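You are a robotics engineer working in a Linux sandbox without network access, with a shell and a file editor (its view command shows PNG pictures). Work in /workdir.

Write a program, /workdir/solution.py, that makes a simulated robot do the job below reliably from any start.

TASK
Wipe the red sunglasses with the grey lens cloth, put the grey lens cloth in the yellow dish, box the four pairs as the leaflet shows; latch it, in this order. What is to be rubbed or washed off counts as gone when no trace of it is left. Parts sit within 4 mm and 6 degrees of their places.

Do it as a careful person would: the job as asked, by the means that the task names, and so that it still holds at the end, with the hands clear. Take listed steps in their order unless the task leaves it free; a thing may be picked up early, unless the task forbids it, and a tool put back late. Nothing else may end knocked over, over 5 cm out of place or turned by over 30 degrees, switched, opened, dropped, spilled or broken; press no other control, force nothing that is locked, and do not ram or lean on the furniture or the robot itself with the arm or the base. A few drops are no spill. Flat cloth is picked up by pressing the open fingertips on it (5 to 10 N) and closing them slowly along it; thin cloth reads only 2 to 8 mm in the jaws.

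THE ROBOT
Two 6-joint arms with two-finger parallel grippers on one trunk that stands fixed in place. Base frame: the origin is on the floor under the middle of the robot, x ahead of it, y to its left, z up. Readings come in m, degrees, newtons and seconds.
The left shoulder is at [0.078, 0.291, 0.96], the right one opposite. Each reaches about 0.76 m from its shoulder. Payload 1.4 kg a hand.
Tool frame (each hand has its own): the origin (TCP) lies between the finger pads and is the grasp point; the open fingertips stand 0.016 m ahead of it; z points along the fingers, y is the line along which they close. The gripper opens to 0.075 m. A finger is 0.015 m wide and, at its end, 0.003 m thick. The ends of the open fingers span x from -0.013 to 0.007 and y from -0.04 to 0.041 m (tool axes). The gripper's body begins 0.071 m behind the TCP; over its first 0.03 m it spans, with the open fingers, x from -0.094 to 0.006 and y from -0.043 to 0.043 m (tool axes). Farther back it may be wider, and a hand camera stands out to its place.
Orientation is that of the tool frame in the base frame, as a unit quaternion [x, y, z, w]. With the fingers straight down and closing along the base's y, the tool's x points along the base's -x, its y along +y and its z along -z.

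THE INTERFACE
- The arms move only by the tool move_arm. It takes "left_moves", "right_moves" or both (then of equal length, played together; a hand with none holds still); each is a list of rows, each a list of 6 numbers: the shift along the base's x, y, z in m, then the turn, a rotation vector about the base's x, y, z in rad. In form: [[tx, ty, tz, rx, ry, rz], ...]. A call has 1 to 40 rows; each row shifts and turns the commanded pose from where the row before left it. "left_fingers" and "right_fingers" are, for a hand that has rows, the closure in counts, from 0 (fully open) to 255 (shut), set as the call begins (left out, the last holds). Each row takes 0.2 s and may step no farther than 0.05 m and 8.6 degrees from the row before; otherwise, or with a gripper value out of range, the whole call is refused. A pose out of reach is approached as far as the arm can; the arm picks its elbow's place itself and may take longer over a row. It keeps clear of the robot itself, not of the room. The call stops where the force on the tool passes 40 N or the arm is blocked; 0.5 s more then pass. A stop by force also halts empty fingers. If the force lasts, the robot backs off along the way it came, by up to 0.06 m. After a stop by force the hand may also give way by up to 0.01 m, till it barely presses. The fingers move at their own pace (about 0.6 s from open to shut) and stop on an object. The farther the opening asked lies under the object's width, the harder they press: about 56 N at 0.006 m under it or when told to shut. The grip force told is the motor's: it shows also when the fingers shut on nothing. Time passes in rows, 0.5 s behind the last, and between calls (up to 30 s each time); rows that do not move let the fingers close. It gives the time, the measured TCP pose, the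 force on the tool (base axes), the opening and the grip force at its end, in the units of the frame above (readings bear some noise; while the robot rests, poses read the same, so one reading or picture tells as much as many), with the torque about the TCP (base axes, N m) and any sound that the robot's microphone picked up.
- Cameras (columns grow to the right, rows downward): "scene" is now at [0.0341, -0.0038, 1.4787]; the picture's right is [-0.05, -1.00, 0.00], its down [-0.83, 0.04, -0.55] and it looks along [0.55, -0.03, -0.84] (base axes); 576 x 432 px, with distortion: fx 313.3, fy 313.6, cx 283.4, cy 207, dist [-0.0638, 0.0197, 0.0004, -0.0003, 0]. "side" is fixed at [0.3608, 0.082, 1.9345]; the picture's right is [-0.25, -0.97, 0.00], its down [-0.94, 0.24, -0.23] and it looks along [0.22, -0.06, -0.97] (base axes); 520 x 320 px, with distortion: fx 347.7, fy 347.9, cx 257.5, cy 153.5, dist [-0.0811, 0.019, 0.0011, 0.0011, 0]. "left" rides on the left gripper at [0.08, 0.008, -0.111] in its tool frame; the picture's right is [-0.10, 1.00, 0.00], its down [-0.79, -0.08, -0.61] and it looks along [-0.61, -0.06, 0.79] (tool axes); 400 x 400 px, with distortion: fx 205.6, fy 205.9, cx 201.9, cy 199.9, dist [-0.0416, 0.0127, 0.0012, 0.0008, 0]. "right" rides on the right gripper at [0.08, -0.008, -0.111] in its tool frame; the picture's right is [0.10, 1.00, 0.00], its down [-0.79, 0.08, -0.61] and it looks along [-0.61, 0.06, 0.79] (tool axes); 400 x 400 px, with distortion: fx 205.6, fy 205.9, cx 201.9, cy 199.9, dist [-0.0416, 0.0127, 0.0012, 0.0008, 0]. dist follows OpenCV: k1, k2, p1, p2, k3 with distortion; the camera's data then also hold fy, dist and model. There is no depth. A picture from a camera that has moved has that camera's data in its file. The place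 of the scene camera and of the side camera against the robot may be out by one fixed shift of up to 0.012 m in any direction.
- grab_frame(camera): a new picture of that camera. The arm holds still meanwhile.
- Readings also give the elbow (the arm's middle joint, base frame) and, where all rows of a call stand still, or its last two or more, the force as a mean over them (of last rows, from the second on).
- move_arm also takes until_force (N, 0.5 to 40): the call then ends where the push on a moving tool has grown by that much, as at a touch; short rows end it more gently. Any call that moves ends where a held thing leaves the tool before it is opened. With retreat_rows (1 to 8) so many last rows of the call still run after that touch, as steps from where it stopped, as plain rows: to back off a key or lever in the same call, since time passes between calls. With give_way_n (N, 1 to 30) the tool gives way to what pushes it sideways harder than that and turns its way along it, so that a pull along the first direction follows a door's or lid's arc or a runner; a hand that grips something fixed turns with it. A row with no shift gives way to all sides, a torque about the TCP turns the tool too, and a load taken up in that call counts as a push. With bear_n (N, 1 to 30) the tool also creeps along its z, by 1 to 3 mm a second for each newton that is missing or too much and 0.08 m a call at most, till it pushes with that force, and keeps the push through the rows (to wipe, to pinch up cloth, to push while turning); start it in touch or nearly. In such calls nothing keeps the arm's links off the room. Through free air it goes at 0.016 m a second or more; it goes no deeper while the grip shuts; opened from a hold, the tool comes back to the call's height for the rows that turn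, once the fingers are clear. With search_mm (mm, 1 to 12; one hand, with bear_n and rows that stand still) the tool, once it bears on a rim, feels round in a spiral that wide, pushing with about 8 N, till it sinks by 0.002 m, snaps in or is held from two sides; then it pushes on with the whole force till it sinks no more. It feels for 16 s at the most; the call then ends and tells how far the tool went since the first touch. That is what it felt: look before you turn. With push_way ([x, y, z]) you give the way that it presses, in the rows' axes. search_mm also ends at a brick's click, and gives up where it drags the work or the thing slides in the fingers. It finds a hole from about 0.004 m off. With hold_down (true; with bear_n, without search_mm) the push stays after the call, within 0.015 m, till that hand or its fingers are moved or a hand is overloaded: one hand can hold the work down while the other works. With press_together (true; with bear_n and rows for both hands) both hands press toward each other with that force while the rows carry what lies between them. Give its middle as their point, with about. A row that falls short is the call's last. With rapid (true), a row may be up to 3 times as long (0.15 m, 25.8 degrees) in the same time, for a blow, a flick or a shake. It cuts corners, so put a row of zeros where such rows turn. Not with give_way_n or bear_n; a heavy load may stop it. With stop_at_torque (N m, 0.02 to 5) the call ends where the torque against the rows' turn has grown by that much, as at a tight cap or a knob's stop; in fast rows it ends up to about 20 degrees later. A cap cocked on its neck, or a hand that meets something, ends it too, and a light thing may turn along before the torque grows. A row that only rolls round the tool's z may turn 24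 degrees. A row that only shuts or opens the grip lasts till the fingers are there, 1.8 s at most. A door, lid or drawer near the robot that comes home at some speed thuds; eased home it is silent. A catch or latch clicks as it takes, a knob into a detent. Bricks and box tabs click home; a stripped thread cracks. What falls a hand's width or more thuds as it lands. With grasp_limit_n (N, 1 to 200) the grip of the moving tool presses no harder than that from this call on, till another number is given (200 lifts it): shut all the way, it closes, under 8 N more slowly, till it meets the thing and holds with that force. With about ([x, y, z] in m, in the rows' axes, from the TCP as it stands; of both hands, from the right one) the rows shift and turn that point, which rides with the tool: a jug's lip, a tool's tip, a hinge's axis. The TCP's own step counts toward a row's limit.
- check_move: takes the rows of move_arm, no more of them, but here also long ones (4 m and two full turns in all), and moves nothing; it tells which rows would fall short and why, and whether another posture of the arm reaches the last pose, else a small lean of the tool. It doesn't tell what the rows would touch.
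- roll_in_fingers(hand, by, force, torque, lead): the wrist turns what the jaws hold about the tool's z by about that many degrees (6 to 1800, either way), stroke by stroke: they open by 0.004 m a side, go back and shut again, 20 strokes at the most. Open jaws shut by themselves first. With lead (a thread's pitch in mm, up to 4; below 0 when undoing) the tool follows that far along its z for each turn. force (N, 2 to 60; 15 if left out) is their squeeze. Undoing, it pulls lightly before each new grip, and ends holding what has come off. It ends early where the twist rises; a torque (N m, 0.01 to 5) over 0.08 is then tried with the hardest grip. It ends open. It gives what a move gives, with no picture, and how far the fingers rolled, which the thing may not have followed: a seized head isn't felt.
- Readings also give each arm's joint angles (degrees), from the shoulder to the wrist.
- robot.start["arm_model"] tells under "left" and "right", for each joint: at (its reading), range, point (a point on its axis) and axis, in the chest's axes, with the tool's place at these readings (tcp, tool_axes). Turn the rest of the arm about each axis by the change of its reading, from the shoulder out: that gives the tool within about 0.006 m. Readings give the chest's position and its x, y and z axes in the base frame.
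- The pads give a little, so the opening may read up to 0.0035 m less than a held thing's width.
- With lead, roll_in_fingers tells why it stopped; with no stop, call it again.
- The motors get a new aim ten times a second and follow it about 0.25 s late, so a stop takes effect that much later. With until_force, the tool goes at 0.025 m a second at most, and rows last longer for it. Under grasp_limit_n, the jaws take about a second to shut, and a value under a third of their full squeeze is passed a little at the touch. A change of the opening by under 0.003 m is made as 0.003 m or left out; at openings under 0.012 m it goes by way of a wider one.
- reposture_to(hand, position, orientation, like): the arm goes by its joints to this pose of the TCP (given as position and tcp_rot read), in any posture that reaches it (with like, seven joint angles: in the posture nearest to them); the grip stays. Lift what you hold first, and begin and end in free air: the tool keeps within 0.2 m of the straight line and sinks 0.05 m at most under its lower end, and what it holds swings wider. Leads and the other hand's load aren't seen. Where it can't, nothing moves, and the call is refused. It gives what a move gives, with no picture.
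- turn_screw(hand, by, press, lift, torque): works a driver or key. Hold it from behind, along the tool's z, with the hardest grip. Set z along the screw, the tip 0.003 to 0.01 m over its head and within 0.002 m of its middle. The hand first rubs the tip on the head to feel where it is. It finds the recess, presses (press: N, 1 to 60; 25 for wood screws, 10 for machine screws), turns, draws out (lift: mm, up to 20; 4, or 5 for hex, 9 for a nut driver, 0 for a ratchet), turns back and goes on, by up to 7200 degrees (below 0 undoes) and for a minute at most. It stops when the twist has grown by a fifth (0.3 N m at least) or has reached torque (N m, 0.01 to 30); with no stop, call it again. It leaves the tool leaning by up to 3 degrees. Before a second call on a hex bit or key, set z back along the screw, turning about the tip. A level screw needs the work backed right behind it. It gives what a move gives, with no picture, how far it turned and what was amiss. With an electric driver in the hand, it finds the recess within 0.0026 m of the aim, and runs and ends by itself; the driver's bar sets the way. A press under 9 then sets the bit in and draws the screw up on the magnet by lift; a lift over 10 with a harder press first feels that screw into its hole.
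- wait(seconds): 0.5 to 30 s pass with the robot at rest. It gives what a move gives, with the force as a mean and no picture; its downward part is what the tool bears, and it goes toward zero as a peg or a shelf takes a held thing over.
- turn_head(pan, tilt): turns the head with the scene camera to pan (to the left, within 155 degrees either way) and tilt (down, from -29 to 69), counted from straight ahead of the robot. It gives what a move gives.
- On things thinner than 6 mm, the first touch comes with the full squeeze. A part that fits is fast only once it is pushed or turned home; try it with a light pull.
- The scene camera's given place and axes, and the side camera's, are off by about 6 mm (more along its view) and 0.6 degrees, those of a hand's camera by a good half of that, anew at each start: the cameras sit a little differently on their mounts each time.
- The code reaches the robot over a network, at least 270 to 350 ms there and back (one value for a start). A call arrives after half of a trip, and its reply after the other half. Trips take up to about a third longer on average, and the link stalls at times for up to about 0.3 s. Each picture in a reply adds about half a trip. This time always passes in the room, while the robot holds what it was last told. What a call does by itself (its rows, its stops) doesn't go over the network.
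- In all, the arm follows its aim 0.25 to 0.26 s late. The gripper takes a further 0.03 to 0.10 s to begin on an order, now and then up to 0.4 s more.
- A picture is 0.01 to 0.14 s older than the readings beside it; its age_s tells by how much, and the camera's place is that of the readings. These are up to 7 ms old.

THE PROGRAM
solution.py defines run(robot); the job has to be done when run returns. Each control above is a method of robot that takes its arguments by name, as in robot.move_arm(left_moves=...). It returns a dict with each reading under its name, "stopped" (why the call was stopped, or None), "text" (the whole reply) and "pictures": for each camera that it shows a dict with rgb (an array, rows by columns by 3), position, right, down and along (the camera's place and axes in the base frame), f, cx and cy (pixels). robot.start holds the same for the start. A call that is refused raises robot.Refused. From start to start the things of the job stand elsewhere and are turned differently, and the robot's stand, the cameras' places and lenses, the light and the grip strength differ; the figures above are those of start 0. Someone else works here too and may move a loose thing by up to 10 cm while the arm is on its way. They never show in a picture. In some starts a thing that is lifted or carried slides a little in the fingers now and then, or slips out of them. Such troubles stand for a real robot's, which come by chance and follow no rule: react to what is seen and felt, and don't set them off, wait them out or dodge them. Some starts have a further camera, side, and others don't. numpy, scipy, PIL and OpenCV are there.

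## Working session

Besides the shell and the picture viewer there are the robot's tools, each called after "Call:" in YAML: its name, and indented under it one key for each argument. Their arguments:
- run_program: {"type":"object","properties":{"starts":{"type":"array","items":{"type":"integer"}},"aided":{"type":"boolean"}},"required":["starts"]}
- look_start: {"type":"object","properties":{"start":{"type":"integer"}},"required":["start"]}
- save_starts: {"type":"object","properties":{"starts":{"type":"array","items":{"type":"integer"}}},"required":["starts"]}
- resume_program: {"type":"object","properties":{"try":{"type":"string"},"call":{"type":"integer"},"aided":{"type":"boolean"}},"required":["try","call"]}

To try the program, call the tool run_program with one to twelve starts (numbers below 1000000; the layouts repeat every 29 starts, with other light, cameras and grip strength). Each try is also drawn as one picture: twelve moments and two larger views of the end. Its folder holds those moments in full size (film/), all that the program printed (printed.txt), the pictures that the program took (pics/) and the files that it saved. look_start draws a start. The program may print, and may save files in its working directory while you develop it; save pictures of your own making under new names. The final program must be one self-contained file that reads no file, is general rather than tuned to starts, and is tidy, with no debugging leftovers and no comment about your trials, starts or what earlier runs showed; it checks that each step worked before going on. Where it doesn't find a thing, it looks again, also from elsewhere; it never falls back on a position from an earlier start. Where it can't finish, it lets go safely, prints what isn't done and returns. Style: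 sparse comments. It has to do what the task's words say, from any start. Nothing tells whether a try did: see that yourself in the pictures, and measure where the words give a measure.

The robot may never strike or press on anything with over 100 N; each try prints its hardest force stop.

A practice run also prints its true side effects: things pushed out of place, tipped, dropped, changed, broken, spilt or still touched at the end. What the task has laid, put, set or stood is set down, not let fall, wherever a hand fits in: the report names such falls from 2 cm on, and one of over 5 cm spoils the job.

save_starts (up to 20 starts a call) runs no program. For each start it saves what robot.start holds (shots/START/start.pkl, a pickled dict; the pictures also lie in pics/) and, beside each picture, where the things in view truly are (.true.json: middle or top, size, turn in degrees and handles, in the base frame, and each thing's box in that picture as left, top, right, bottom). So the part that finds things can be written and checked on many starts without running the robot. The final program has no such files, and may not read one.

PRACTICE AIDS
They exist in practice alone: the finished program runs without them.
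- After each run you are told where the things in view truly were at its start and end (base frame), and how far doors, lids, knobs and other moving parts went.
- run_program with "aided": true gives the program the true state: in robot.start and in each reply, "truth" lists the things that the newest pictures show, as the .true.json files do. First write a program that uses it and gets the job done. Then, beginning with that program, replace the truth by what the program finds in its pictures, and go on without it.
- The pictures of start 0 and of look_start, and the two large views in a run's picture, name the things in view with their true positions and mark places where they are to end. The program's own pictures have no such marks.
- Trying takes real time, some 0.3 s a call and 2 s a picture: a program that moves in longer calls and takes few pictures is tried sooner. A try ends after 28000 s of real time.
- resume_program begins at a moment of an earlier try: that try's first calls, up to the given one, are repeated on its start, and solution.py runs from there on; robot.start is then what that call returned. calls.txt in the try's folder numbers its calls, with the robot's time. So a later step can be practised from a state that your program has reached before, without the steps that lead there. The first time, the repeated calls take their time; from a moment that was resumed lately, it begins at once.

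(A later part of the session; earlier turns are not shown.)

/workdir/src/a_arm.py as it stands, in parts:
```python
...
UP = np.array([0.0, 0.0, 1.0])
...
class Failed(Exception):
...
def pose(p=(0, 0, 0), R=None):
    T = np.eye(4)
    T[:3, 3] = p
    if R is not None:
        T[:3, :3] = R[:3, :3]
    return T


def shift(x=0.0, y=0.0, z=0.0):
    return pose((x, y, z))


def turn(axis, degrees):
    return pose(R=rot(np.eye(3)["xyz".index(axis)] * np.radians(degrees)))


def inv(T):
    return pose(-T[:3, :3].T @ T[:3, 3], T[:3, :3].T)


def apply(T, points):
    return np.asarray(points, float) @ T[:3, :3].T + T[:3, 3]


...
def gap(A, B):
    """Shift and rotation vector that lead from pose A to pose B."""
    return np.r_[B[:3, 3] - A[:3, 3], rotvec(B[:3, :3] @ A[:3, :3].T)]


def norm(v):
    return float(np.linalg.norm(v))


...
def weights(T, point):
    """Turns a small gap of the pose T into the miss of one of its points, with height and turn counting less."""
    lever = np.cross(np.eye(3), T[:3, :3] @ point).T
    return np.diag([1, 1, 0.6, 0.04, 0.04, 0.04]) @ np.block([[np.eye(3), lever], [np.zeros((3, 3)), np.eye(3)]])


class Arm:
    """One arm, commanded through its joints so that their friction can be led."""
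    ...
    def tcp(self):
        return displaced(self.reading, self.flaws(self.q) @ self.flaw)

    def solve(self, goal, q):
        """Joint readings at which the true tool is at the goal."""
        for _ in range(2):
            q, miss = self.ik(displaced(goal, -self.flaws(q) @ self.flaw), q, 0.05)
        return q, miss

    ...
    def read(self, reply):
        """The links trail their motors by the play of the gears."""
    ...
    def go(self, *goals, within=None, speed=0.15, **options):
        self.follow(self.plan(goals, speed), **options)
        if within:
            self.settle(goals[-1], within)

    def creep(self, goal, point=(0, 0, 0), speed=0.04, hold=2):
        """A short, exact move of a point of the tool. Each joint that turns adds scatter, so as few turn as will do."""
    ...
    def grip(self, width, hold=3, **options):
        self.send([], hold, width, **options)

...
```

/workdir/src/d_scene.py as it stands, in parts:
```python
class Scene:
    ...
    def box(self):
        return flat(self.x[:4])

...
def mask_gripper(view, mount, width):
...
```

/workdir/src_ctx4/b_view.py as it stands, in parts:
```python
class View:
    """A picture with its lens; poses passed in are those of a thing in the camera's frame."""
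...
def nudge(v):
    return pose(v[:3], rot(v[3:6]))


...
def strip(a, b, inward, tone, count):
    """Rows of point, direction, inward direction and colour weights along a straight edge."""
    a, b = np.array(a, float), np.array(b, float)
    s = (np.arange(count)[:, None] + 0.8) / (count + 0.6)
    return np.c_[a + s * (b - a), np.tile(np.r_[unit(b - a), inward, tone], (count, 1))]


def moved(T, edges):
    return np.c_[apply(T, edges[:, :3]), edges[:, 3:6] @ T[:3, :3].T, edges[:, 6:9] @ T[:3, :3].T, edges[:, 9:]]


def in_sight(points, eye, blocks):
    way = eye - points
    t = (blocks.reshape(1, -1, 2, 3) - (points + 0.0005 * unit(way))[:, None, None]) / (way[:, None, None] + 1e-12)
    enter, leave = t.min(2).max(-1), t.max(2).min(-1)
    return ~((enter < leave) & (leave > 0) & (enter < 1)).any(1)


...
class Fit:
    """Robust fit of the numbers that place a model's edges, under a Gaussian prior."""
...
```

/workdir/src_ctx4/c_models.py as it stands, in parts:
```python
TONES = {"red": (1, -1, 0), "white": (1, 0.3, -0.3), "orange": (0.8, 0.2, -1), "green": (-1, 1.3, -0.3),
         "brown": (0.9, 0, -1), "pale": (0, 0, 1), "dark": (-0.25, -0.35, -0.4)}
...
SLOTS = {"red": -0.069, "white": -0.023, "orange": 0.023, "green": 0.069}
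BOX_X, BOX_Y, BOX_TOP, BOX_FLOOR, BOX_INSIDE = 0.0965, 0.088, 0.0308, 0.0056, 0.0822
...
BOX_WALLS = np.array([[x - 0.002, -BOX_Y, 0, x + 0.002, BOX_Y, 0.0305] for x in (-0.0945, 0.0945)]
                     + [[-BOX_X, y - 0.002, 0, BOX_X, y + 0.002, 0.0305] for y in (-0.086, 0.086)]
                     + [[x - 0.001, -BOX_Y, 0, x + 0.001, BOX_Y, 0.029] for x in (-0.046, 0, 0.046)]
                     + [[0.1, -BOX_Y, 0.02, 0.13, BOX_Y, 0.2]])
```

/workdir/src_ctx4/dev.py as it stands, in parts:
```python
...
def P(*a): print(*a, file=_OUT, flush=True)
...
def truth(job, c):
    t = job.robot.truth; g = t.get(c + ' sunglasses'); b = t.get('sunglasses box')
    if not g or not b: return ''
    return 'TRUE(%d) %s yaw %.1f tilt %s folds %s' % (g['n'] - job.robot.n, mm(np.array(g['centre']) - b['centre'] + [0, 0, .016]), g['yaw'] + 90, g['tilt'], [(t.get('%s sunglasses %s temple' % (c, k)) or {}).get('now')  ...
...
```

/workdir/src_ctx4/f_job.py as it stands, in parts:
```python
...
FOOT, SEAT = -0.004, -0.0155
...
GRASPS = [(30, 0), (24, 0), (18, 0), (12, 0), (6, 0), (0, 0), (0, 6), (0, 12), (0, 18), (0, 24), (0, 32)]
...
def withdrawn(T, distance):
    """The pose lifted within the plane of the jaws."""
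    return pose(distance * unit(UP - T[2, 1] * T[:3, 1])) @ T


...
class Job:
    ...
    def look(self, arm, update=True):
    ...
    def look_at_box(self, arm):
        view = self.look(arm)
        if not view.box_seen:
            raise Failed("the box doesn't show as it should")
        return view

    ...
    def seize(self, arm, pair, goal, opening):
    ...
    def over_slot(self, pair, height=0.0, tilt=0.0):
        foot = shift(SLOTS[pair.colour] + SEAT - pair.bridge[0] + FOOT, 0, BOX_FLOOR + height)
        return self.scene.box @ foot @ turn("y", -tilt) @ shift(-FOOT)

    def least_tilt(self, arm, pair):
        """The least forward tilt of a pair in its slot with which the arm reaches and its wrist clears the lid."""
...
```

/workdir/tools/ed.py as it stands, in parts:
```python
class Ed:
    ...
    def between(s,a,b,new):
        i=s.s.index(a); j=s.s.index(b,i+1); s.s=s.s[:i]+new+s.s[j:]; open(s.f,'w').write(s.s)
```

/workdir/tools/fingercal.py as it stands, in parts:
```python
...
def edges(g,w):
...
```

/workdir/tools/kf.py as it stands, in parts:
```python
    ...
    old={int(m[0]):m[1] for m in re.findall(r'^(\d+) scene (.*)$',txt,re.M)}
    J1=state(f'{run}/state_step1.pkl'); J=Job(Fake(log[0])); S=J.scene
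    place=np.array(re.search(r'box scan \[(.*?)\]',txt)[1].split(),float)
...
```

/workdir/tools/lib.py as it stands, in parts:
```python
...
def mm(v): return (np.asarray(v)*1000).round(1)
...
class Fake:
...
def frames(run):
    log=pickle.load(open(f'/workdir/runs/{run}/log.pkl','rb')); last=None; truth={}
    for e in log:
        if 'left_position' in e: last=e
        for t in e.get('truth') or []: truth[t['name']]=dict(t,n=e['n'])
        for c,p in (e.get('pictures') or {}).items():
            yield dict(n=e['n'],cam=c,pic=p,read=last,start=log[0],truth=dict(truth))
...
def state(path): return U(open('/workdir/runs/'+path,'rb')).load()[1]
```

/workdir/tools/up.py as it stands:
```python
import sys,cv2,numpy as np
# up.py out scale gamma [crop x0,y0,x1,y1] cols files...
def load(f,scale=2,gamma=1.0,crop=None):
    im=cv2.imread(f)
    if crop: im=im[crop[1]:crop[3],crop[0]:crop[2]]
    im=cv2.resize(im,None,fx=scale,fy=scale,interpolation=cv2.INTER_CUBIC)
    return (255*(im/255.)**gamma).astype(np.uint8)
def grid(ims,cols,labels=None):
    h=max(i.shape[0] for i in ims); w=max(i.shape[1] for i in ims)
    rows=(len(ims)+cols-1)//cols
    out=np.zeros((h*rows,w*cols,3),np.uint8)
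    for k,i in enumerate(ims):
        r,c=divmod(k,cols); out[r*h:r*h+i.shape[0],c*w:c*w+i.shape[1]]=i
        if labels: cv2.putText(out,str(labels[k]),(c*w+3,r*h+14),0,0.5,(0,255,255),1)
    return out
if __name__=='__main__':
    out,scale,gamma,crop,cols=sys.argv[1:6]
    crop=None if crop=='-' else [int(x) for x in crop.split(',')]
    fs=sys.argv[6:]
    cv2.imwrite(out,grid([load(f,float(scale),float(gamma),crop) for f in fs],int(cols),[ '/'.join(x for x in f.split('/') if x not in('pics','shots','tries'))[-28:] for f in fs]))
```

View /tmp/a.png

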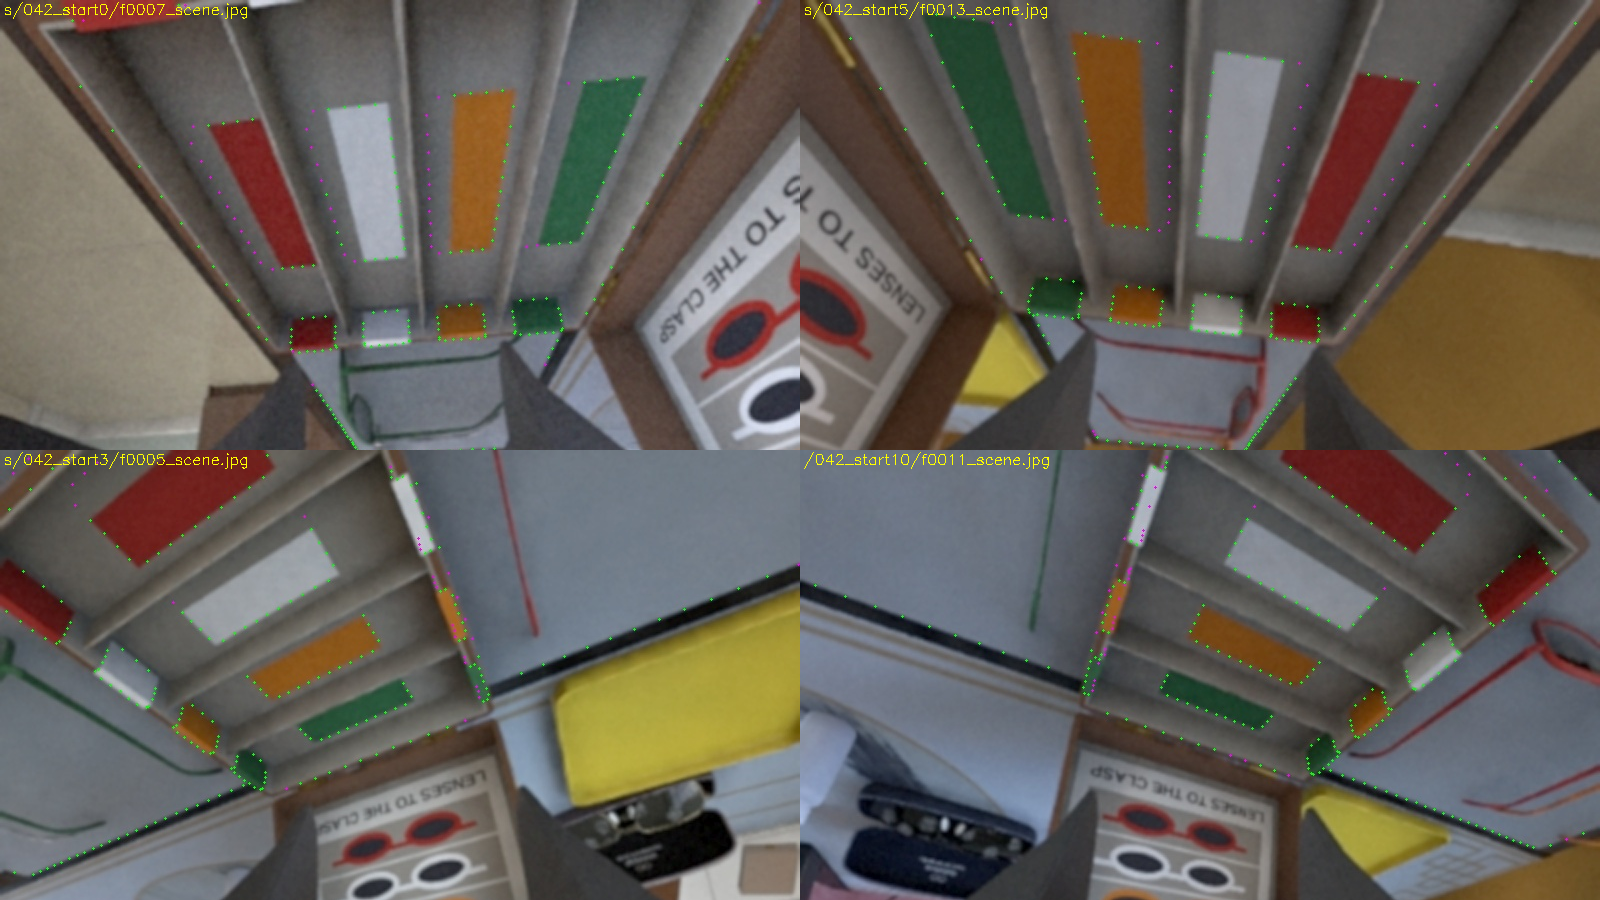

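```bash
cd /workdir && cat > tools/boxcal3.py <<'EOF'
from lib import *
names='lf lb ly floor tw low top inside Y rimx X'.split()
p0=np.array([-.007,.016,.04,BOX_FLOOR,.014,.0096,BOX_TOP,BOX_INSIDE,BOX_Y,.093,BOX_X])
def edges_of(p):
    lf,lb,ly,floor,tw,low,top,ins,Y,rimx,X=p; brown,edges,tags=TONES["brown"],[],[]
    def add(t,e): edges.append(e); tags.extend([t]*len(e))
    for s in (-1, 1):
        inside, outside = s * ins, s * Y
        for colour, x in SLOTS.items():
            tone = TONES["pale" if colour == "white" else colour]; xe=x+(lb if s>0 else lf)
            add('lab%d'%s,strip([xe, -ly, floor], [xe, ly, floor], [-s, 0, 0], tone, 10))
            add('labend',strip([x +lf, s * ly, floor], [x + lb, s * ly, floor], [0, -s, 0], tone, 5))
            add('tabout',strip([x - tw, outside, top], [x + tw, outside, top], [0, -s, 0], tone, 5))
            add('tablow',strip([x - tw, inside, low], [x + tw, inside, low], UP, tone, 3))
            for end in (x - tw, x + tw):
                inward = [np.sign(x - end), 0, 0]
                add('tabtop',strip([end, outside, top], [end, inside, top], inward, tone, 2))
                add('tabside',strip([end, inside, 0.03], [end, inside, 0.014], inward, tone, 3))
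        add('rim%d'%s,strip([s * rimx, -0.08, top], [s * rimx, 0.08, top], [s, 0, 0], brown, 12))
        add('foot',strip([-0.088, outside, 0.0005], [0.088, outside, 0.0005], UP, brown, 12))
    add('front',strip([-X, -0.08, 0.0007], [-X, 0.08, 0.0007], UP, brown, 16))
    return np.concatenate(edges),np.array(tags)
V=[]
for run in '042_start0 042_start3 042_start5 042_start10 040_start4 040_start6 040_start11 040_start12'.split():
    J1=state(f'{run}/state_step1.pkl')
    for f in frames(run):
        if f['n'] not in (5,7,9,11,13,15) or f['cam']=='scene': continue
        a1=getattr(J1,f['cam']); arm=Arm(Fake(dict(f['start'],**{k:v for k,v in f['read'].items()})),f['cam']); arm.flaw[:30]=a1.flaw[:30]
        v=View(f['pic']); mask_gripper(v,a1.mount,arm.width); V.append([v,inv(J1.scene.box)@arm.tcp@a1.mount])
p=p0.copy()
for it in range(3):
    H=np.eye(len(p))/.002**2; g=H@(p0-p); G=[];S=[]
    for item in V:
        v,C=item; E0,tags=edges_of(p); dE=np.array([(edges_of(p+1e-4*e)[0]-E0)/1e-4 for e in np.eye(len(p))])
        model=lambda x: moved(inv(C@nudge(x)),E0+np.tensordot(x[6:],dE,1))
        vis=lambda x: in_sight(E0[:,:3],C[:3,3],BOX_WALLS)
        cov=np.diag([.002]*3+[.005]*3+[.001]*len(p))**2
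        fit=Fit(v,model,np.zeros(len(cov)),cov,(5,3,2,2),None,vis)
        I=np.linalg.inv(fit.cov[6:,6:]); H+=I-np.eye(len(p))/.001**2; g+=I@fit.x[6:]; item[1]=C@nudge(fit.x); G.append(fit.good); S.append(fit.shown)
    p=p+np.linalg.solve(H,g); print(dict(zip(names,(p*1000).round(2).tolist())),mm(np.sqrt(np.diag(np.linalg.inv(H)))))
G=np.array(G);S=np.array(S)
for t in np.unique(tags): print(t,G[:,tags==t].sum(),S[:,tags==t].sum(),end='; ')
EOF
python3 tools/boxcal3.py
```

```text
{'lf': -5.98, 'lb': 15.98, 'ly': 40.01, 'floor': 6.0, 'tw': 14.05, 'low': 10.09, 'top': 31.02, 'inside': 82.0, 'Y': 87.98, 'rimx': 92.75, 'X': 95.92} [0.  0.  0.  0.2 0.  0.2 0.2 0.1 0.1 0.1 0.1]
{'lf': -5.95, 'lb': 15.98, 'ly': 40.0, 'floor': 6.01, 'tw': 14.04, 'low': 10.17, 'top': 31.0, 'inside': 81.91, 'Y': 87.98, 'rimx': 92.72, 'X': 96.5} [0.  0.  0.  0.2 0.  0.2 0.2 0.1 0.1 0.1 2. ]
{'lf': -5.95, 'lb': 15.99, 'ly': 40.01, 'floor': 6.08, 'tw': 14.04, 'low': 10.27, 'top': 31.07, 'inside': 81.89, 'Y': 87.99, 'rimx': 92.73, 'X': 95.71} [0.  0.  0.  0.2 0.  0.2 0.2 0.1 0.1 0.1 0.1]
foot 217 280; front 133 137; lab-1 1336 1338; lab1 1621 1625; labend 1698 1701; rim-1 266 294; rim1 468 559; tablow 390 467; tabout 1188 1198; tabside 801 1072; tabtop 954 971; 
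```

```bash
cd /workdir && cat > /tmp/e.py <<'EOF'
import sys; sys.path.insert(0,'/workdir/tools')
from ed import Ed
R=Ed('c_models.py')
R("= 0.0965, 0.088, 0.0308, 0.0056, 0.0822","= 0.0962, 0.088, 0.031, 0.006, 0.082")
R("""            edges += [strip([x + s * 0.016, -0.04, floor], [x + s * 0.016, 0.04, floor], [-s, 0, 0], tone, 10),
                      strip([x - 0.016, s * 0.04, floor], [x + 0.016, s * 0.04, floor], [0, -s, 0], tone, 5),""",
"""            edges += [strip([x + 0.005 + s * 0.011, -0.04, floor], [x + 0.005 + s * 0.011, 0.04, floor], [-s, 0, 0], tone, 10),
                      strip([x - 0.006, s * 0.04, floor], [x + 0.016, s * 0.04, floor], [0, -s, 0], tone, 4),""")
R("strip([x - 0.014, inside, 0.0096], [x + 0.014, inside, 0.0096]","strip([x - 0.014, inside, 0.01], [x + 0.014, inside, 0.01]")
R("strip([s * 0.093, -0.08, top], [s * 0.093, 0.08, top]","strip([s * 0.0927, -0.08, top], [s * 0.0927, 0.08, top]")
R=Ed('d_scene.py')
R("[[x + 0.008, y, BOX_FLOOR]","[[x + 0.007, y, BOX_FLOOR]")
R=Ed('a_arm.py')
R.between("    def settle(","    def grip(",'''    def is_at(self, goal, within, point=(0, 0, 0)):
        error = weights(goal, point) @ gap(goal, self.tcp)
        return norm(error[:3]) < within and norm(error[3:]) < 0.002

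    def settle(self, goal, within, point=(0, 0, 0)):
        for _ in range(5):
            if not self.is_at(goal, within, point):
                self.creep(goal, point)

''')
R=Ed('f_job.py')
R('''    def nearest(self, point):''','''    def home_in(self, arm, goal, within, point=(0, 0, 0)):
        """Corrects the hand till a picture shows it at a goal that is given in the box's frame."""
        for _ in range(4):
            self.look(arm)
            P('   home', mm(weights(goal, point) @ gap(goal, inv(self.scene.box) @ arm.tcp)))  #D
            if arm.is_at(self.scene.box @ goal, 1.5 * within, point):
                return
            arm.settle(self.scene.box @ goal, within, point)

    def nearest(self, point):''')
R("        s = arm.sign\n        for pitch, twist in GRASPS:","        s, opening = arm.sign, pair.opening if pair.folds.max() > 1 else 0.03\n        for pitch, twist in GRASPS:")
R("pair.pose @ grasp, width=0.03, hold=4)","pair.pose @ grasp, width=opening, hold=4)")
R("""        arm.go(pair.pose @ grasp, within=0.001, speed=0.06)
        self.seize(arm, pair, pair.pose @ grasp, 0.03)""","""        arm.settle(shift(z=0.024) @ pair.pose @ grasp, opening / 10)
        arm.creep(pair.pose @ grasp)
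        arm.settle(pair.pose @ grasp, 0.0015)
        self.seize(arm, pair, pair.pose @ grasp, opening)""")
R.between("    def over_slot(","    def least_tilt(",'''    def over_slot(self, pair, height=0.0, tilt=0.0):
        return self.scene.box @ in_slot(pair, height, tilt)

''')
R('''class Job:
''','''def in_slot(pair, height, tilt):
    """A pair's place in the box's frame, raised by height and tilted forward about its foot."""
    foot = shift(SLOTS[pair.colour] + SEAT - pair.bridge[0] + FOOT, 0, BOX_FLOOR + height)
    return foot @ turn("y", -tilt) @ shift(-FOOT)


class Job:
''')
R.between("        arm.go(*(self.over_slot(pair, h, tilt + 57 * h)","        arm.held, pair.boxed_by = None, arm",'''        arm.go(*(self.over_slot(pair, h, tilt + more) @ inv(pair.in_hand) for h, more in ((0.07, 4), (0.04, 2))), hold=5)
        self.look_at_box(arm)
        self.home_in(arm, in_slot(pair, 0.03, tilt) @ inv(pair.in_hand), 0.0016, apply(pair.in_hand, [FOOT, 0, 0]))
        self.set_down(arm, tilt)

    def set_down(self, arm, tilt):
        pair = arm.held
        goal, foot = in_slot(pair, 0, tilt) @ inv(pair.in_hand), apply(pair.in_hand, [FOOT, 0, 0])
        for _ in range(4):
            arm.creep(shift(z=0.004) @ self.scene.box @ goal, foot)
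            self.home_in(arm, shift(z=0.004) @ goal, 0.0009, foot)
            arm.creep(self.scene.box @ goal, foot, 0.02)
            error = apply(inv(self.scene.box) @ arm.tcp, foot) - apply(goal, foot)
            P('down', mm(error), truth(self, pair.colour))  #D
            if norm(error[:2]) < 0.0014 and error[2] < 0.0035:
                break
        if norm(error) > 0.007:
            raise Failed("the %s pair doesn't go down into its slot" % pair.colour)
''')
R.between("        goal = withdrawn(pose(beside,","        arm.creep(shift(z=0.006) @ arm.tcp)",'''        goal = withdrawn(pose(beside, in_slot(pair, 0, tilt) @ inv(pair.in_hand)), 0.006)
        above = self.scene.box @ withdrawn(goal, 0.04)
        arm.go(shift(min(0, 0.01 - SLOTS[pair.colour]), 0, 0.03) @ above, above, width=pair.opening, hold=4)
        self.home_in(arm, withdrawn(goal, 0.022), 0.001)
        arm.creep(self.scene.box @ goal)
        self.seize(arm, pair, self.scene.box @ goal, pair.opening)
        caught = apply(inv(arm.tcp) @ self.scene.box, bridge) - apply(pair.in_hand, pair.bridge)
        pair.in_hand = pose(caught * [1, 0, 1]) @ pair.in_hand
''')
R('''        bridge = apply(pair.pose, pair.bridge)
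        beside = bridge + self.scene.box[:3, 1] * arm.sign * 0.006
''','''        bridge = apply(inv(self.scene.box) @ pair.pose, pair.bridge)
        beside = bridge + [0, arm.sign * 0.006, 0]
''')
EOF
python3 /tmp/e.py; python3 tools/kf.py 042_start0 042_start3 042_start5 042_start10; ./b.sh box
```

```text
042_start0 rms [2.  2.  0.3] median [0.6 0.3 0.1]
042_start3 rms [0.7 0.6 0.3] median [0.5 0.3 0.1]
042_start5 rms [0.8 0.6 0.4] median [0.4 0.2 0.2]
042_start10 rms [0.7 0.4 0.4] median [0.3 0.2 0.1]
Traceback (most recent call last):
  File "/tmp/e.py", line 12, in <module>
    R("[[x + 0.008, y, BOX_FLOOR]","[[x + 0.007, y, BOX_FLOOR]")
    ~^^^^^^^^^^^^^^^^^^^^^^^^^^^^^^^^^^^^^^^^^^^^^^^^^^^^^^^^^^^
  File "/workdir/tools/ed.py", line 4, in __call__
    assert s.s.count(a)==1,(s.s.count(a),a); s.s=s.s.replace(a,b); open(s.f,'w').write(s.s)
           ^^^^^^^^^^^^^^^
AssertionError: (0, '[[x + 0.008, y, BOX_FLOOR]')
```

```bash
cd /workdir && python3 - <<'EOF'
s=open('/tmp/e.py').read()
i=s.index("R=Ed('c_models.py')"); j=s.index("R=Ed('d_scene.py')")
s=s[:i]+s[j:].replace("R=Ed('d_scene.py')","R=Ed('e_pair.py')")
exec(s)
EOF
./b.sh box; cat tools/seat.py
```

```text
import sys,re,glob
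for d in sys.argv[1:]:
    print('##',d); o=''; on=False
    for l in open(f'/workdir/runs/{d}/out.txt'):
        l=re.sub(r'\s+',' ',l).replace('[ ','[').replace(' ]',']').strip()
        if 'state folded' in l: on=True; o=''
        if 'state step' in l: on=False
        if not on: continue
        if l.startswith('tilt'): o+=l+' '
        if l.startswith(('above','down','grasp err')): o+=l[0]+re.search(r'\[.*?\]',l)[0]+' '
        if l.startswith('width'): o+='w%.1f '%(1000*float(l.split()[1]))
        if ' stowed ' in l: m=re.match(r'(\d+) stowed (\S+) .*?(\w+) rel box.*?\|(.*)',l); st='%s %s %s %s'%(m[1],m[3],m[2],m[4].split('folds')[0])
        if l.startswith('off'): print(o,'=>',st,l.replace(' mm','').replace(' deg','')); o='   '
```

Call:
run_program:
  starts: [0,10,7,8,9,11]
  aided: true

```text
start 0: the program ran to its end; ended at 632 s after 337 calls; force stops 0; side effects: none; picture: runs/044_start0/film.png
truly, at the start (base frame, m): red sunglasses middle [0.426, 0.195, 0.776], turned -90.0 degrees; dish top [0.686, 0.219, 0.754], turned -90.0 degrees; green sunglasses middle [0.426, -0.195, 0.776], turned -90.0 degrees; orange sunglasses middle [0.423, 0.365, 0.775], turned -90.0 degrees; white sunglasses middle [0.426, -0.37, 0.776], turned -90.0 degrees; sunglasses box middle [0.487, 0.0, 0.769], turned -90.0 degrees; padded display board middle [0.487, 0.0, 0.751], turned -90.0 degrees; green sunglasses right temple middle [0.515, -0.12, 0.776], turned to 0.0 degrees (shut 88.0, open 0.0); red sunglasses left temple middle [0.515, 0.12, 0.775], turned to 0.0 degrees (shut 84.0, open 0.0); red sunglasses right temple middle [0.515, 0.27, 0.775], turned to 0.0 degrees (shut 88.0, open 0.0); orange sunglasses left temple middle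 [0.51, 0.301, 0.776], turned to 0.0 degrees (shut 84.0, open 0.0); brass clasp middle [0.63, 0.0, 0.991], turned to 90.0 degrees (shut 0.0, open 90.0); sunglasses box lid middle [0.623, 0.0, 0.877], turned to 100.0 degrees (shut 0.0, open 100.0); green sunglasses left temple middle [0.515, -0.27, 0.776], turned to 0.0 degrees (shut 84.0, open 0.0); white sunglasses right temple middle [0.515, -0.295, 0.775], turned to 0.0 degrees (shut 88.0, open 0.0); orange sunglasses right temple middle [0.51, 0.429, 0.776], turned to 0.0 degrees (shut 88.0, open 0.0)
truly, at the end (base frame, m): red sunglasses middle [0.426, 0.195, 0.776], turned -90.0 degrees; dish top [0.686, 0.219, 0.754], turned -90.0 degrees; green sunglasses middle [0.549, 0.001, 0.782], turned -90.0 degrees; orange sunglasses middle [0.516, -0.014, 0.781], turned -87.0 degrees; white sunglasses middle [0.426, -0.37, 0.776], turned -90.0 degrees; white sunglasses right temple middle [0.515, -0.295, 0.775], turned to 0.0 degrees (shut 88.0, open 0.0); red sunglasses right temple middle [0.515, 0.27, 0.775], turned to 0.0 degrees (shut 88.0, open 0.0); white sunglasses left temple middle [0.515, -0.445, 0.775], turned to 0.0 degrees (shut 84.0, open 0.0); red sunglasses left temple middle [0.515, 0.12, 0.775], turned to 0.0 degrees (shut 84.0, open 0.0); orange sunglasses right temple middle [0.522, -0.03, 0.782], turned to 88.5 degrees (shut 88.0, open 0.0)
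truly, parts that move: green sunglasses right temple turns from 88 (shut) to 0 (open) degrees: 0 at the start, 0 to 88.5 on the way, 88.5 at the end; red sunglasses left temple turns from 84 (shut) to 0 (open) degrees: 0 at the start, 0 to 0 on the way, 0 at the end; red sunglasses right temple turns from 88 (shut) to 0 (open) degrees: 0 at the start, 0 to 0 on the way, 0 at the end; orange sunglasses left temple turns from 84 (shut) to 0 (open) degrees: 0 at the start, 0 to 83.5 on the way, 83.5 at the end; brass clasp turns from 0 (shut) to 90 (open) degrees: 90 at the start, 90 to 90 on the way, 90 at the end; sunglasses box lid turns from 0 (shut) to 100 (open) degrees: 100 at the start, 100 to 100 on the way, 100 at the end; green sunglasses left temple turns from 84 (shut) to 0 (open) degrees: 0 at the start, 0 to 83.5 on the way, 83.5 at the end; white sunglasses right temple turns from 88 (shut) to 0 (open) degrees: 0 at the start, 0 to 0 on the way, 0 at the end
Setback: the bridge of the orange pair wasn't caught
Setback: the bridge of the orange pair wasn't caught
Setback: the bridge of the orange pair wasn't caught
Setback: the left hand can't reach [ 0.49 -0.01  0.87]

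start 10: the program ran to its end; ended at 759 s after 385 calls; force stops 0; side effects: none; picture: runs/044_start10/film.png
truly, at the start (base frame, m): red sunglasses middle [0.376, 0.095, 0.776], turned -90.0 degrees; dish top [0.636, 0.119, 0.754], turned -90.0 degrees; green sunglasses middle [0.376, -0.295, 0.776], turned -90.0 degrees; orange sunglasses middle [0.373, 0.265, 0.775], turned -90.0 degrees; white sunglasses middle [0.376, -0.47, 0.776], turned -90.0 degrees; sunglasses box middle [0.437, -0.1, 0.769], turned -90.0 degrees; green sunglasses right temple middle [0.465, -0.22, 0.776], turned to 0.0 degrees (shut 88.0, open 0.0); padded display board middle [0.437, -0.1, 0.751], turned -90.0 degrees; brass clasp middle [0.58, -0.1, 0.991], turned to 90.0 degrees (shut 0.0, open 90.0); sunglasses box lid middle [0.573, -0.1, 0.877], turned to 100.0 degrees (shut 0.0, open 100.0); red sunglasses right temple middle [0.465, 0.17, 0.775], turned to 0.0 degrees (shut 88.0, open 0.0); red sunglasses left temple middle [0.465, 0.02, 0.775], turned to 0.0 degrees (shut 84.0, open 0.0); orange sunglasses left temple middle [0.46, 0.201, 0.776], turned to 0.0 degrees (shut 84.0, open 0.0); green sunglasses left temple middle [0.465, -0.37, 0.776], turned to 0.0 degrees (shut 84.0, open 0.0); white sunglasses right temple middle [0.465, -0.395, 0.775], turned to 0.0 degrees (shut 88.0, open 0.0); orange sunglasses right temple middle [0.46, 0.329, 0.776], turned to 0.0 degrees (shut 88.0, open 0.0)
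truly, at the end (base frame, m): red sunglasses middle [0.363, -0.101, 0.782], turned -91.0 degrees; dish top [0.636, 0.119, 0.754], turned -90.0 degrees; green sunglasses middle [0.498, -0.1, 0.782], turned -91.0 degrees; white sunglasses middle [0.409, -0.101, 0.782], turned -92.0 degrees; brass clasp middle [0.338, -0.1, 0.778], turned to 0.0 degrees (shut 0.0, open 90.0); sunglasses box lid middle [0.437, -0.1, 0.807], turned to -0.0 degrees (shut 0.0, open 100.0); sunglasses box middle [0.437, -0.1, 0.769], turned -90.0 degrees; padded display board middle [0.437, -0.1, 0.751], turned -90.0 degrees; spray cap middle [0.675, -0.359, 0.848], turned -110.0 degrees; spray pump middle [0.675, -0.359, 0.799], turned -110.0 degrees; spray bottle middle [0.675, -0.359, 0.791], turned -110.0 degrees
truly, parts that move: green sunglasses right temple turns from 88 (shut) to 0 (open) degrees: 0 at the start, 0 to 88.5 on the way, 88.5 at the end; brass clasp turns from 0 (shut) to 90 (open) degrees: 90 at the start, -0 to 90 on the way, 0 at the end; sunglasses box lid turns from 0 (shut) to 100 (open) degrees: 100 at the start, -0 to 100 on the way, -0 at the end; red sunglasses right temple turns from 88 (shut) to 0 (open) degrees: 0 at the start, 0 to 88.5 on the way, 88 at the end; red sunglasses left temple turns from 84 (shut) to 0 (open) degrees: 0 at the start, 0 to 83.5 on the way, 83.5 at the end; orange sunglasses left temple turns from 84 (shut) to 0 (open) degrees: 0 at the start, 0 to 83.5 on the way, 83.3 at the end; green sunglasses left temple turns from 84 (shut) to 0 (open) degrees: 0 at the start, 0 to 83.5 on the way, 83.5 at the end; white sunglasses right temple turns from 88 (shut) to 0 (open) degrees: 0 at the start, 0 to 88.5 on the way, 88.5 at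 the end

start 7: the program ran to its end; ended at 843 s after 412 calls; force stops 0; side effects: none; picture: runs/044_start7/film.png
truly, at the start (base frame, m): red sunglasses middle [0.426, 0.195, 0.776], turned -90.0 degrees; dish top [0.686, 0.219, 0.754], turned -90.0 degrees; green sunglasses middle [0.426, -0.195, 0.776], turned -90.0 degrees; orange sunglasses middle [0.423, 0.365, 0.775], turned -90.0 degrees; white sunglasses middle [0.426, -0.37, 0.776], turned -90.0 degrees; sunglasses box middle [0.487, 0.0, 0.769], turned -90.0 degrees; padded display board middle [0.487, 0.0, 0.751], turned -90.0 degrees; green sunglasses right temple middle [0.515, -0.12, 0.776], turned to 0.0 degrees (shut 88.0, open 0.0); orange sunglasses right temple middle [0.51, 0.429, 0.776], turned to 0.0 degrees (shut 88.0, open 0.0); red sunglasses left temple middle [0.515, 0.12, 0.775], turned to 0.0 degrees (shut 84.0, open 0.0); brass clasp middle [0.63, 0.0, 0.991], turned to 90.0 degrees (shut 0.0, open 90.0); sunglasses box lid middle [0.623, 0.0, 0.877], turned to 100.0 degrees (shut 0.0, open 100.0); green sunglasses left temple middle [0.515, -0.27, 0.776], turned to 0.0 degrees (shut 84.0, open 0.0); white sunglasses right temple middle [0.515, -0.295, 0.775], turned to 0.0 degrees (shut 88.0, open 0.0); orange sunglasses left temple middle [0.51, 0.301, 0.776], turned to 0.0 degrees (shut 84.0, open 0.0); red sunglasses right temple middle [0.515, 0.27, 0.775], turned to 0.0 degrees (shut 88.0, open 0.0)
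truly, at the end (base frame, m): red sunglasses middle [0.411, -0.002, 0.782], turned -92.0 degrees; dish top [0.686, 0.219, 0.754], turned -90.0 degrees; green sunglasses middle [0.548, 0.001, 0.782], turned -89.0 degrees; orange sunglasses middle [0.501, 0.0, 0.781], turned -91.0 degrees; white sunglasses middle [0.457, 0.0, 0.782], turned -89.0 degrees; brass clasp middle [0.388, 0.0, 0.778], turned to 0.0 degrees (shut 0.0, open 90.0); sunglasses box lid middle [0.487, 0.0, 0.807], turned to -0.0 degrees (shut 0.0, open 100.0)
truly, parts that move: green sunglasses right temple turns from 88 (shut) to 0 (open) degrees: 0 at the start, 0 to 88.5 on the way, 88 at the end; orange sunglasses right temple turns from 88 (shut) to 0 (open) degrees: 0 at the start, 0 to 88.5 on the way, 88.5 at the end; red sunglasses left temple turns from 84 (shut) to 0 (open) degrees: 0 at the start, 0 to 83.5 on the way, 83.5 at the end; brass clasp turns from 0 (shut) to 90 (open) degrees: 90 at the start, -0 to 90 on the way, 0 at the end; sunglasses box lid turns from 0 (shut) to 100 (open) degrees: 100 at the start, -0 to 100 on the way, -0 at the end; green sunglasses left temple turns from 84 (shut) to 0 (open) degrees: 0 at the start, 0 to 83.5 on the way, 83.3 at the end; white sunglasses right temple turns from 88 (shut) to 0 (open) degrees: 0 at the start, 0 to 88.5 on the way, 88.4 at the end; orange sunglasses left temple turns from 84 (shut) to 0 (open) degrees: 0 at the start, 0 to 83.5 on the way, 83.3 at the end
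Setback: the left hand can't reach [0.28 0.16 1.23]

start 8: the program ran to its end; ended at 567 s after 239 calls; force stops 0; side effects: none; picture: runs/044_start8/film.png
truly, at the start (base frame, m): red sunglasses middle [0.426, 0.195, 0.776], turned -90.0 degrees; dish top [0.686, 0.219, 0.754], turned -90.0 degrees; green sunglasses middle [0.426, -0.195, 0.776], turned -90.0 degrees; orange sunglasses middle [0.423, 0.365, 0.775], turned -90.0 degrees; white sunglasses middle [0.426, -0.37, 0.776], turned -90.0 degrees; red sunglasses left temple middle [0.515, 0.12, 0.775], turned to 0.0 degrees (shut 84.0, open 0.0); white sunglasses left temple middle [0.515, -0.445, 0.775], turned to 0.0 degrees (shut 84.0, open 0.0); orange sunglasses left temple middle [0.51, 0.301, 0.776], turned to 0.0 degrees (shut 84.0, open 0.0); sunglasses box middle [0.487, 0.0, 0.769], turned -90.0 degrees; white sunglasses right temple middle [0.515, -0.295, 0.775], turned to 0.0 degrees (shut 88.0, open 0.0); padded display board middle [0.487, 0.0, 0.751], turned -90.0 degrees; green sunglasses left temple middle [0.515, -0.27, 0.776], turned to 0.0 degrees (shut 84.0, open 0.0); brass clasp middle [0.63, 0.0, 0.991], turned to 90.0 degrees (shut 0.0, open 90.0); sunglasses box lid middle [0.623, 0.0, 0.877], turned to 100.0 degrees (shut 0.0, open 100.0); orange sunglasses right temple middle [0.51, 0.429, 0.776], turned to 0.0 degrees (shut 88.0, open 0.0); green sunglasses right temple middle [0.515, -0.12, 0.776], turned to 0.0 degrees (shut 88.0, open 0.0)
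truly, at the end (base frame, m): red sunglasses middle [0.411, 0.0, 0.782], turned -90.0 degrees; dish top [0.686, 0.219, 0.754], turned -90.0 degrees; green sunglasses middle [0.548, 0.0, 0.782], turned -90.0 degrees; orange sunglasses middle [0.502, 0.0, 0.781], turned -91.0 degrees; white sunglasses middle [0.457, 0.0, 0.782], turned -91.0 degrees; brass clasp middle [0.388, 0.0, 0.778], turned to 0.5 degrees (shut 0.0, open 90.0); sunglasses box lid middle [0.487, 0.0, 0.807], turned to -0.0 degrees (shut 0.0, open 100.0)
truly, parts that move: red sunglasses left temple turns from 84 (shut) to 0 (open) degrees: 0 at the start, 0 to 83.5 on the way, 83.5 at the end; white sunglasses left temple turns from 84 (shut) to 0 (open) degrees: 0 at the start, 0 to 83.5 on the way, 83.5 at the end; orange sunglasses left temple turns from 84 (shut) to 0 (open) degrees: 0 at the start, 0 to 83.5 on the way, 83.3 at the end; white sunglasses right temple turns from 88 (shut) to 0 (open) degrees: 0 at the start, 0 to 88.5 on the way, 88.5 at the end; green sunglasses left temple turns from 84 (shut) to 0 (open) degrees: 0 at the start, 0 to 83.5 on the way, 83.5 at the end; brass clasp turns from 0 (shut) to 90 (open) degrees: 90 at the start, 0.4 to 90 on the way, 0.5 at the end; sunglasses box lid turns from 0 (shut) to 100 (open) degrees: 100 at the start, -0 to 100 on the way, -0 at the end; orange sunglasses right temple turns from 88 (shut) to 0 (open) degrees: 0 at the start, 0 to 88.5 on the way, 88.5 at the end

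start 9: the program ran to its end; ended at 1117 s after 585 calls; force stops 0; side effects: none; picture: runs/044_start9/film.png
truly, at the start (base frame, m): red sunglasses middle [0.426, 0.145, 0.776], turned -90.0 degrees; dish top [0.686, 0.169, 0.754], turned -90.0 degrees; green sunglasses middle [0.426, -0.245, 0.776], turned -90.0 degrees; orange sunglasses middle [0.423, 0.315, 0.775], turned -90.0 degrees; white sunglasses middle [0.426, -0.42, 0.776], turned -90.0 degrees; sunglasses box middle [0.487, -0.05, 0.769], turned -90.0 degrees; padded display board middle [0.487, -0.05, 0.751], turned -90.0 degrees; green sunglasses right temple middle [0.515, -0.17, 0.776], turned to 0.0 degrees (shut 88.0, open 0.0); brass clasp middle [0.63, -0.05, 0.991], turned to 90.0 degrees (shut 0.0, open 90.0); sunglasses box lid middle [0.623, -0.05, 0.877], turned to 100.0 degrees (shut 0.0, open 100.0); red sunglasses left temple middle [0.515, 0.07, 0.775], turned to 0.0 degrees (shut 84.0, open 0.0); red sunglasses right temple middle [0.515, 0.22, 0.775], turned to 0.0 degrees (shut 88.0, open 0.0); orange sunglasses left temple middle [0.51, 0.251, 0.776], turned to 0.0 degrees (shut 84.0, open 0.0); green sunglasses left temple middle [0.515, -0.32, 0.776], turned to 0.0 degrees (shut 84.0, open 0.0); white sunglasses right temple middle [0.515, -0.345, 0.775], turned to 0.0 degrees (shut 88.0, open 0.0); orange sunglasses right temple middle [0.51, 0.379, 0.776], turned to 0.0 degrees (shut 88.0, open 0.0)
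truly, at the end (base frame, m): red sunglasses middle [0.444, -0.035, 0.782], turned -101.0 degrees; dish top [0.686, 0.169, 0.754], turned -90.0 degrees; green sunglasses middle [0.582, -0.058, 0.782], turned -99.0 degrees; white sunglasses middle [0.49, -0.042, 0.782], turned -98.0 degrees; brass clasp middle [0.421, -0.032, 0.778], turned to 1.0 degrees (shut 0.0, open 90.0); sunglasses box lid middle [0.519, -0.047, 0.807], turned to -0.0 degrees (shut 0.0, open 100.0); padded display board middle [0.488, -0.05, 0.751], turned -90.0 degrees; white sunglasses left temple middle [0.506, -0.039, 0.781], turned to 83.0 degrees (shut 84.0, open 0.0); sunglasses box middle [0.519, -0.047, 0.769], turned -99.0 degrees
truly, parts that move: green sunglasses right temple turns from 88 (shut) to 0 (open) degrees: 0 at the start, 0 to 88.5 on the way, 88.5 at the end; brass clasp turns from 0 (shut) to 90 (open) degrees: 90 at the start, -0 to 90 on the way, 1 at the end; sunglasses box lid turns from 0 (shut) to 100 (open) degrees: 100 at the start, -0 to 100 on the way, -0 at the end; red sunglasses left temple turns from 84 (shut) to 0 (open) degrees: 0 at the start, 0 to 83.5 on the way, 83.3 at the end; red sunglasses right temple turns from 88 (shut) to 0 (open) degrees: 0 at the start, 0 to 88.5 on the way, 88.2 at the end; orange sunglasses left temple turns from 84 (shut) to 0 (open) degrees: 0 at the start, 0 to 83.5 on the way, 83.3 at the end; green sunglasses left temple turns from 84 (shut) to 0 (open) degrees: 0 at the start, 0 to 83.5 on the way, 83.5 at the end; white sunglasses right temple turns from 88 (shut) to 0 (open) degrees: 0 at the start, 0 to 88.5 on the way, 88.4 at the end
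Setback: the clasp isn't shut

start 11: the program ran to its end; ended at 383 s after 163 calls; force stops 0; side effects: none; picture: runs/044_start11/film.png
truly, at the start (base frame, m): red sunglasses middle [0.376, 0.195, 0.776], turned -90.0 degrees; dish top [0.636, 0.219, 0.754], turned -90.0 degrees; green sunglasses middle [0.376, -0.195, 0.776], turned -90.0 degrees; orange sunglasses middle [0.373, 0.365, 0.775], turned -90.0 degrees; white sunglasses middle [0.376, -0.37, 0.776], turned -90.0 degrees; sunglasses box middle [0.437, 0.0, 0.769], turned -90.0 degrees; red sunglasses right temple middle [0.465, 0.27, 0.775], turned to 0.0 degrees (shut 88.0, open 0.0); orange sunglasses left temple middle [0.46, 0.301, 0.776], turned to 0.0 degrees (shut 84.0, open 0.0); padded display board middle [0.437, 0.0, 0.751], turned -90.0 degrees; green sunglasses right temple middle [0.465, -0.12, 0.776], turned to 0.0 degrees (shut 88.0, open 0.0); red sunglasses left temple middle [0.465, 0.12, 0.775], turned to 0.0 degrees (shut 84.0, open 0.0); brass clasp middle [0.58, 0.0, 0.991], turned to 90.0 degrees (shut 0.0, open 90.0); sunglasses box lid middle [0.573, 0.0, 0.877], turned to 100.0 degrees (shut 0.0, open 100.0); orange sunglasses right temple middle [0.46, 0.429, 0.776], turned to 0.0 degrees (shut 88.0, open 0.0); green sunglasses left temple middle [0.465, -0.27, 0.776], turned to 0.0 degrees (shut 84.0, open 0.0); white sunglasses right temple middle [0.465, -0.295, 0.775], turned to 0.0 degrees (shut 88.0, open 0.0)
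truly, at the end (base frame, m): red sunglasses middle [0.376, 0.195, 0.776], turned -90.0 degrees; dish top [0.636, 0.219, 0.754], turned -90.0 degrees; green sunglasses middle [0.502, -0.001, 0.782], turned -91.0 degrees; orange sunglasses middle [0.45, 0.003, 0.779], turned -92.0 degrees; white sunglasses middle [0.376, -0.37, 0.776], turned -90.0 degrees; red sunglasses right temple middle [0.465, 0.27, 0.775], turned to 0.0 degrees (shut 88.0, open 0.0); white sunglasses right temple middle [0.465, -0.295, 0.775], turned to 0.0 degrees (shut 88.0, open 0.0); white sunglasses left temple middle [0.465, -0.445, 0.775], turned to 0.0 degrees (shut 84.0, open 0.0); red sunglasses left temple middle [0.465, 0.12, 0.775], turned to 0.0 degrees (shut 84.0, open 0.0); orange sunglasses left temple middle [0.46, 0.019, 0.787], turned to 83.5 degrees (shut 84.0, open 0.0); spray cap middle [0.675, -0.259, 0.848], turned -110.0 degrees; orange sunglasses right temple middle [0.454, -0.014, 0.783], turned to 88.5 degrees (shut 88.0, open 0.0); yellow dish middle [0.636, 0.219, 0.759], turned -90.0 degrees; spray pump middle [0.675, -0.259, 0.799], turned -110.0 degrees; sunglasses box middle [0.44, 0.0, 0.769], turned -90.0 degrees; padded display board middle [0.437, 0.0, 0.751], turned -90.0 degrees
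truly, parts that move: red sunglasses right temple turns from 88 (shut) to 0 (open) degrees: 0 at the start, 0 to 0 on the way, 0 at the end; orange sunglasses left temple turns from 84 (shut) to 0 (open) degrees: 0 at the start, 0 to 83.5 on the way, 83.5 at the end; green sunglasses right temple turns from 88 (shut) to 0 (open) degrees: 0 at the start, 0 to 88.5 on the way, 88.5 at the end; red sunglasses left temple turns from 84 (shut) to 0 (open) degrees: 0 at the start, 0 to 0 on the way, 0 at the end; brass clasp turns from 0 (shut) to 90 (open) degrees: 90 at the start, 90 to 90 on the way, 90 at the end; sunglasses box lid turns from 0 (shut) to 100 (open) degrees: 100 at the start, 100 to 100 on the way, 100 at the end; orange sunglasses right temple turns from 88 (shut) to 0 (open) degrees: 0 at the start, 0 to 88.5 on the way, 88.5 at the end; green sunglasses left temple turns from 84 (shut) to 0 (open) degrees: 0 at the start, 0 to 83.5 on the way, 83.5 at the end
Setback: the bridge of the orange pair wasn't caught
Setback: the bridge of the orange pair wasn't caught
Setback: the bridge of the orange pair wasn't caught
Setback: the bridge of the orange pair wasn't caught
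```

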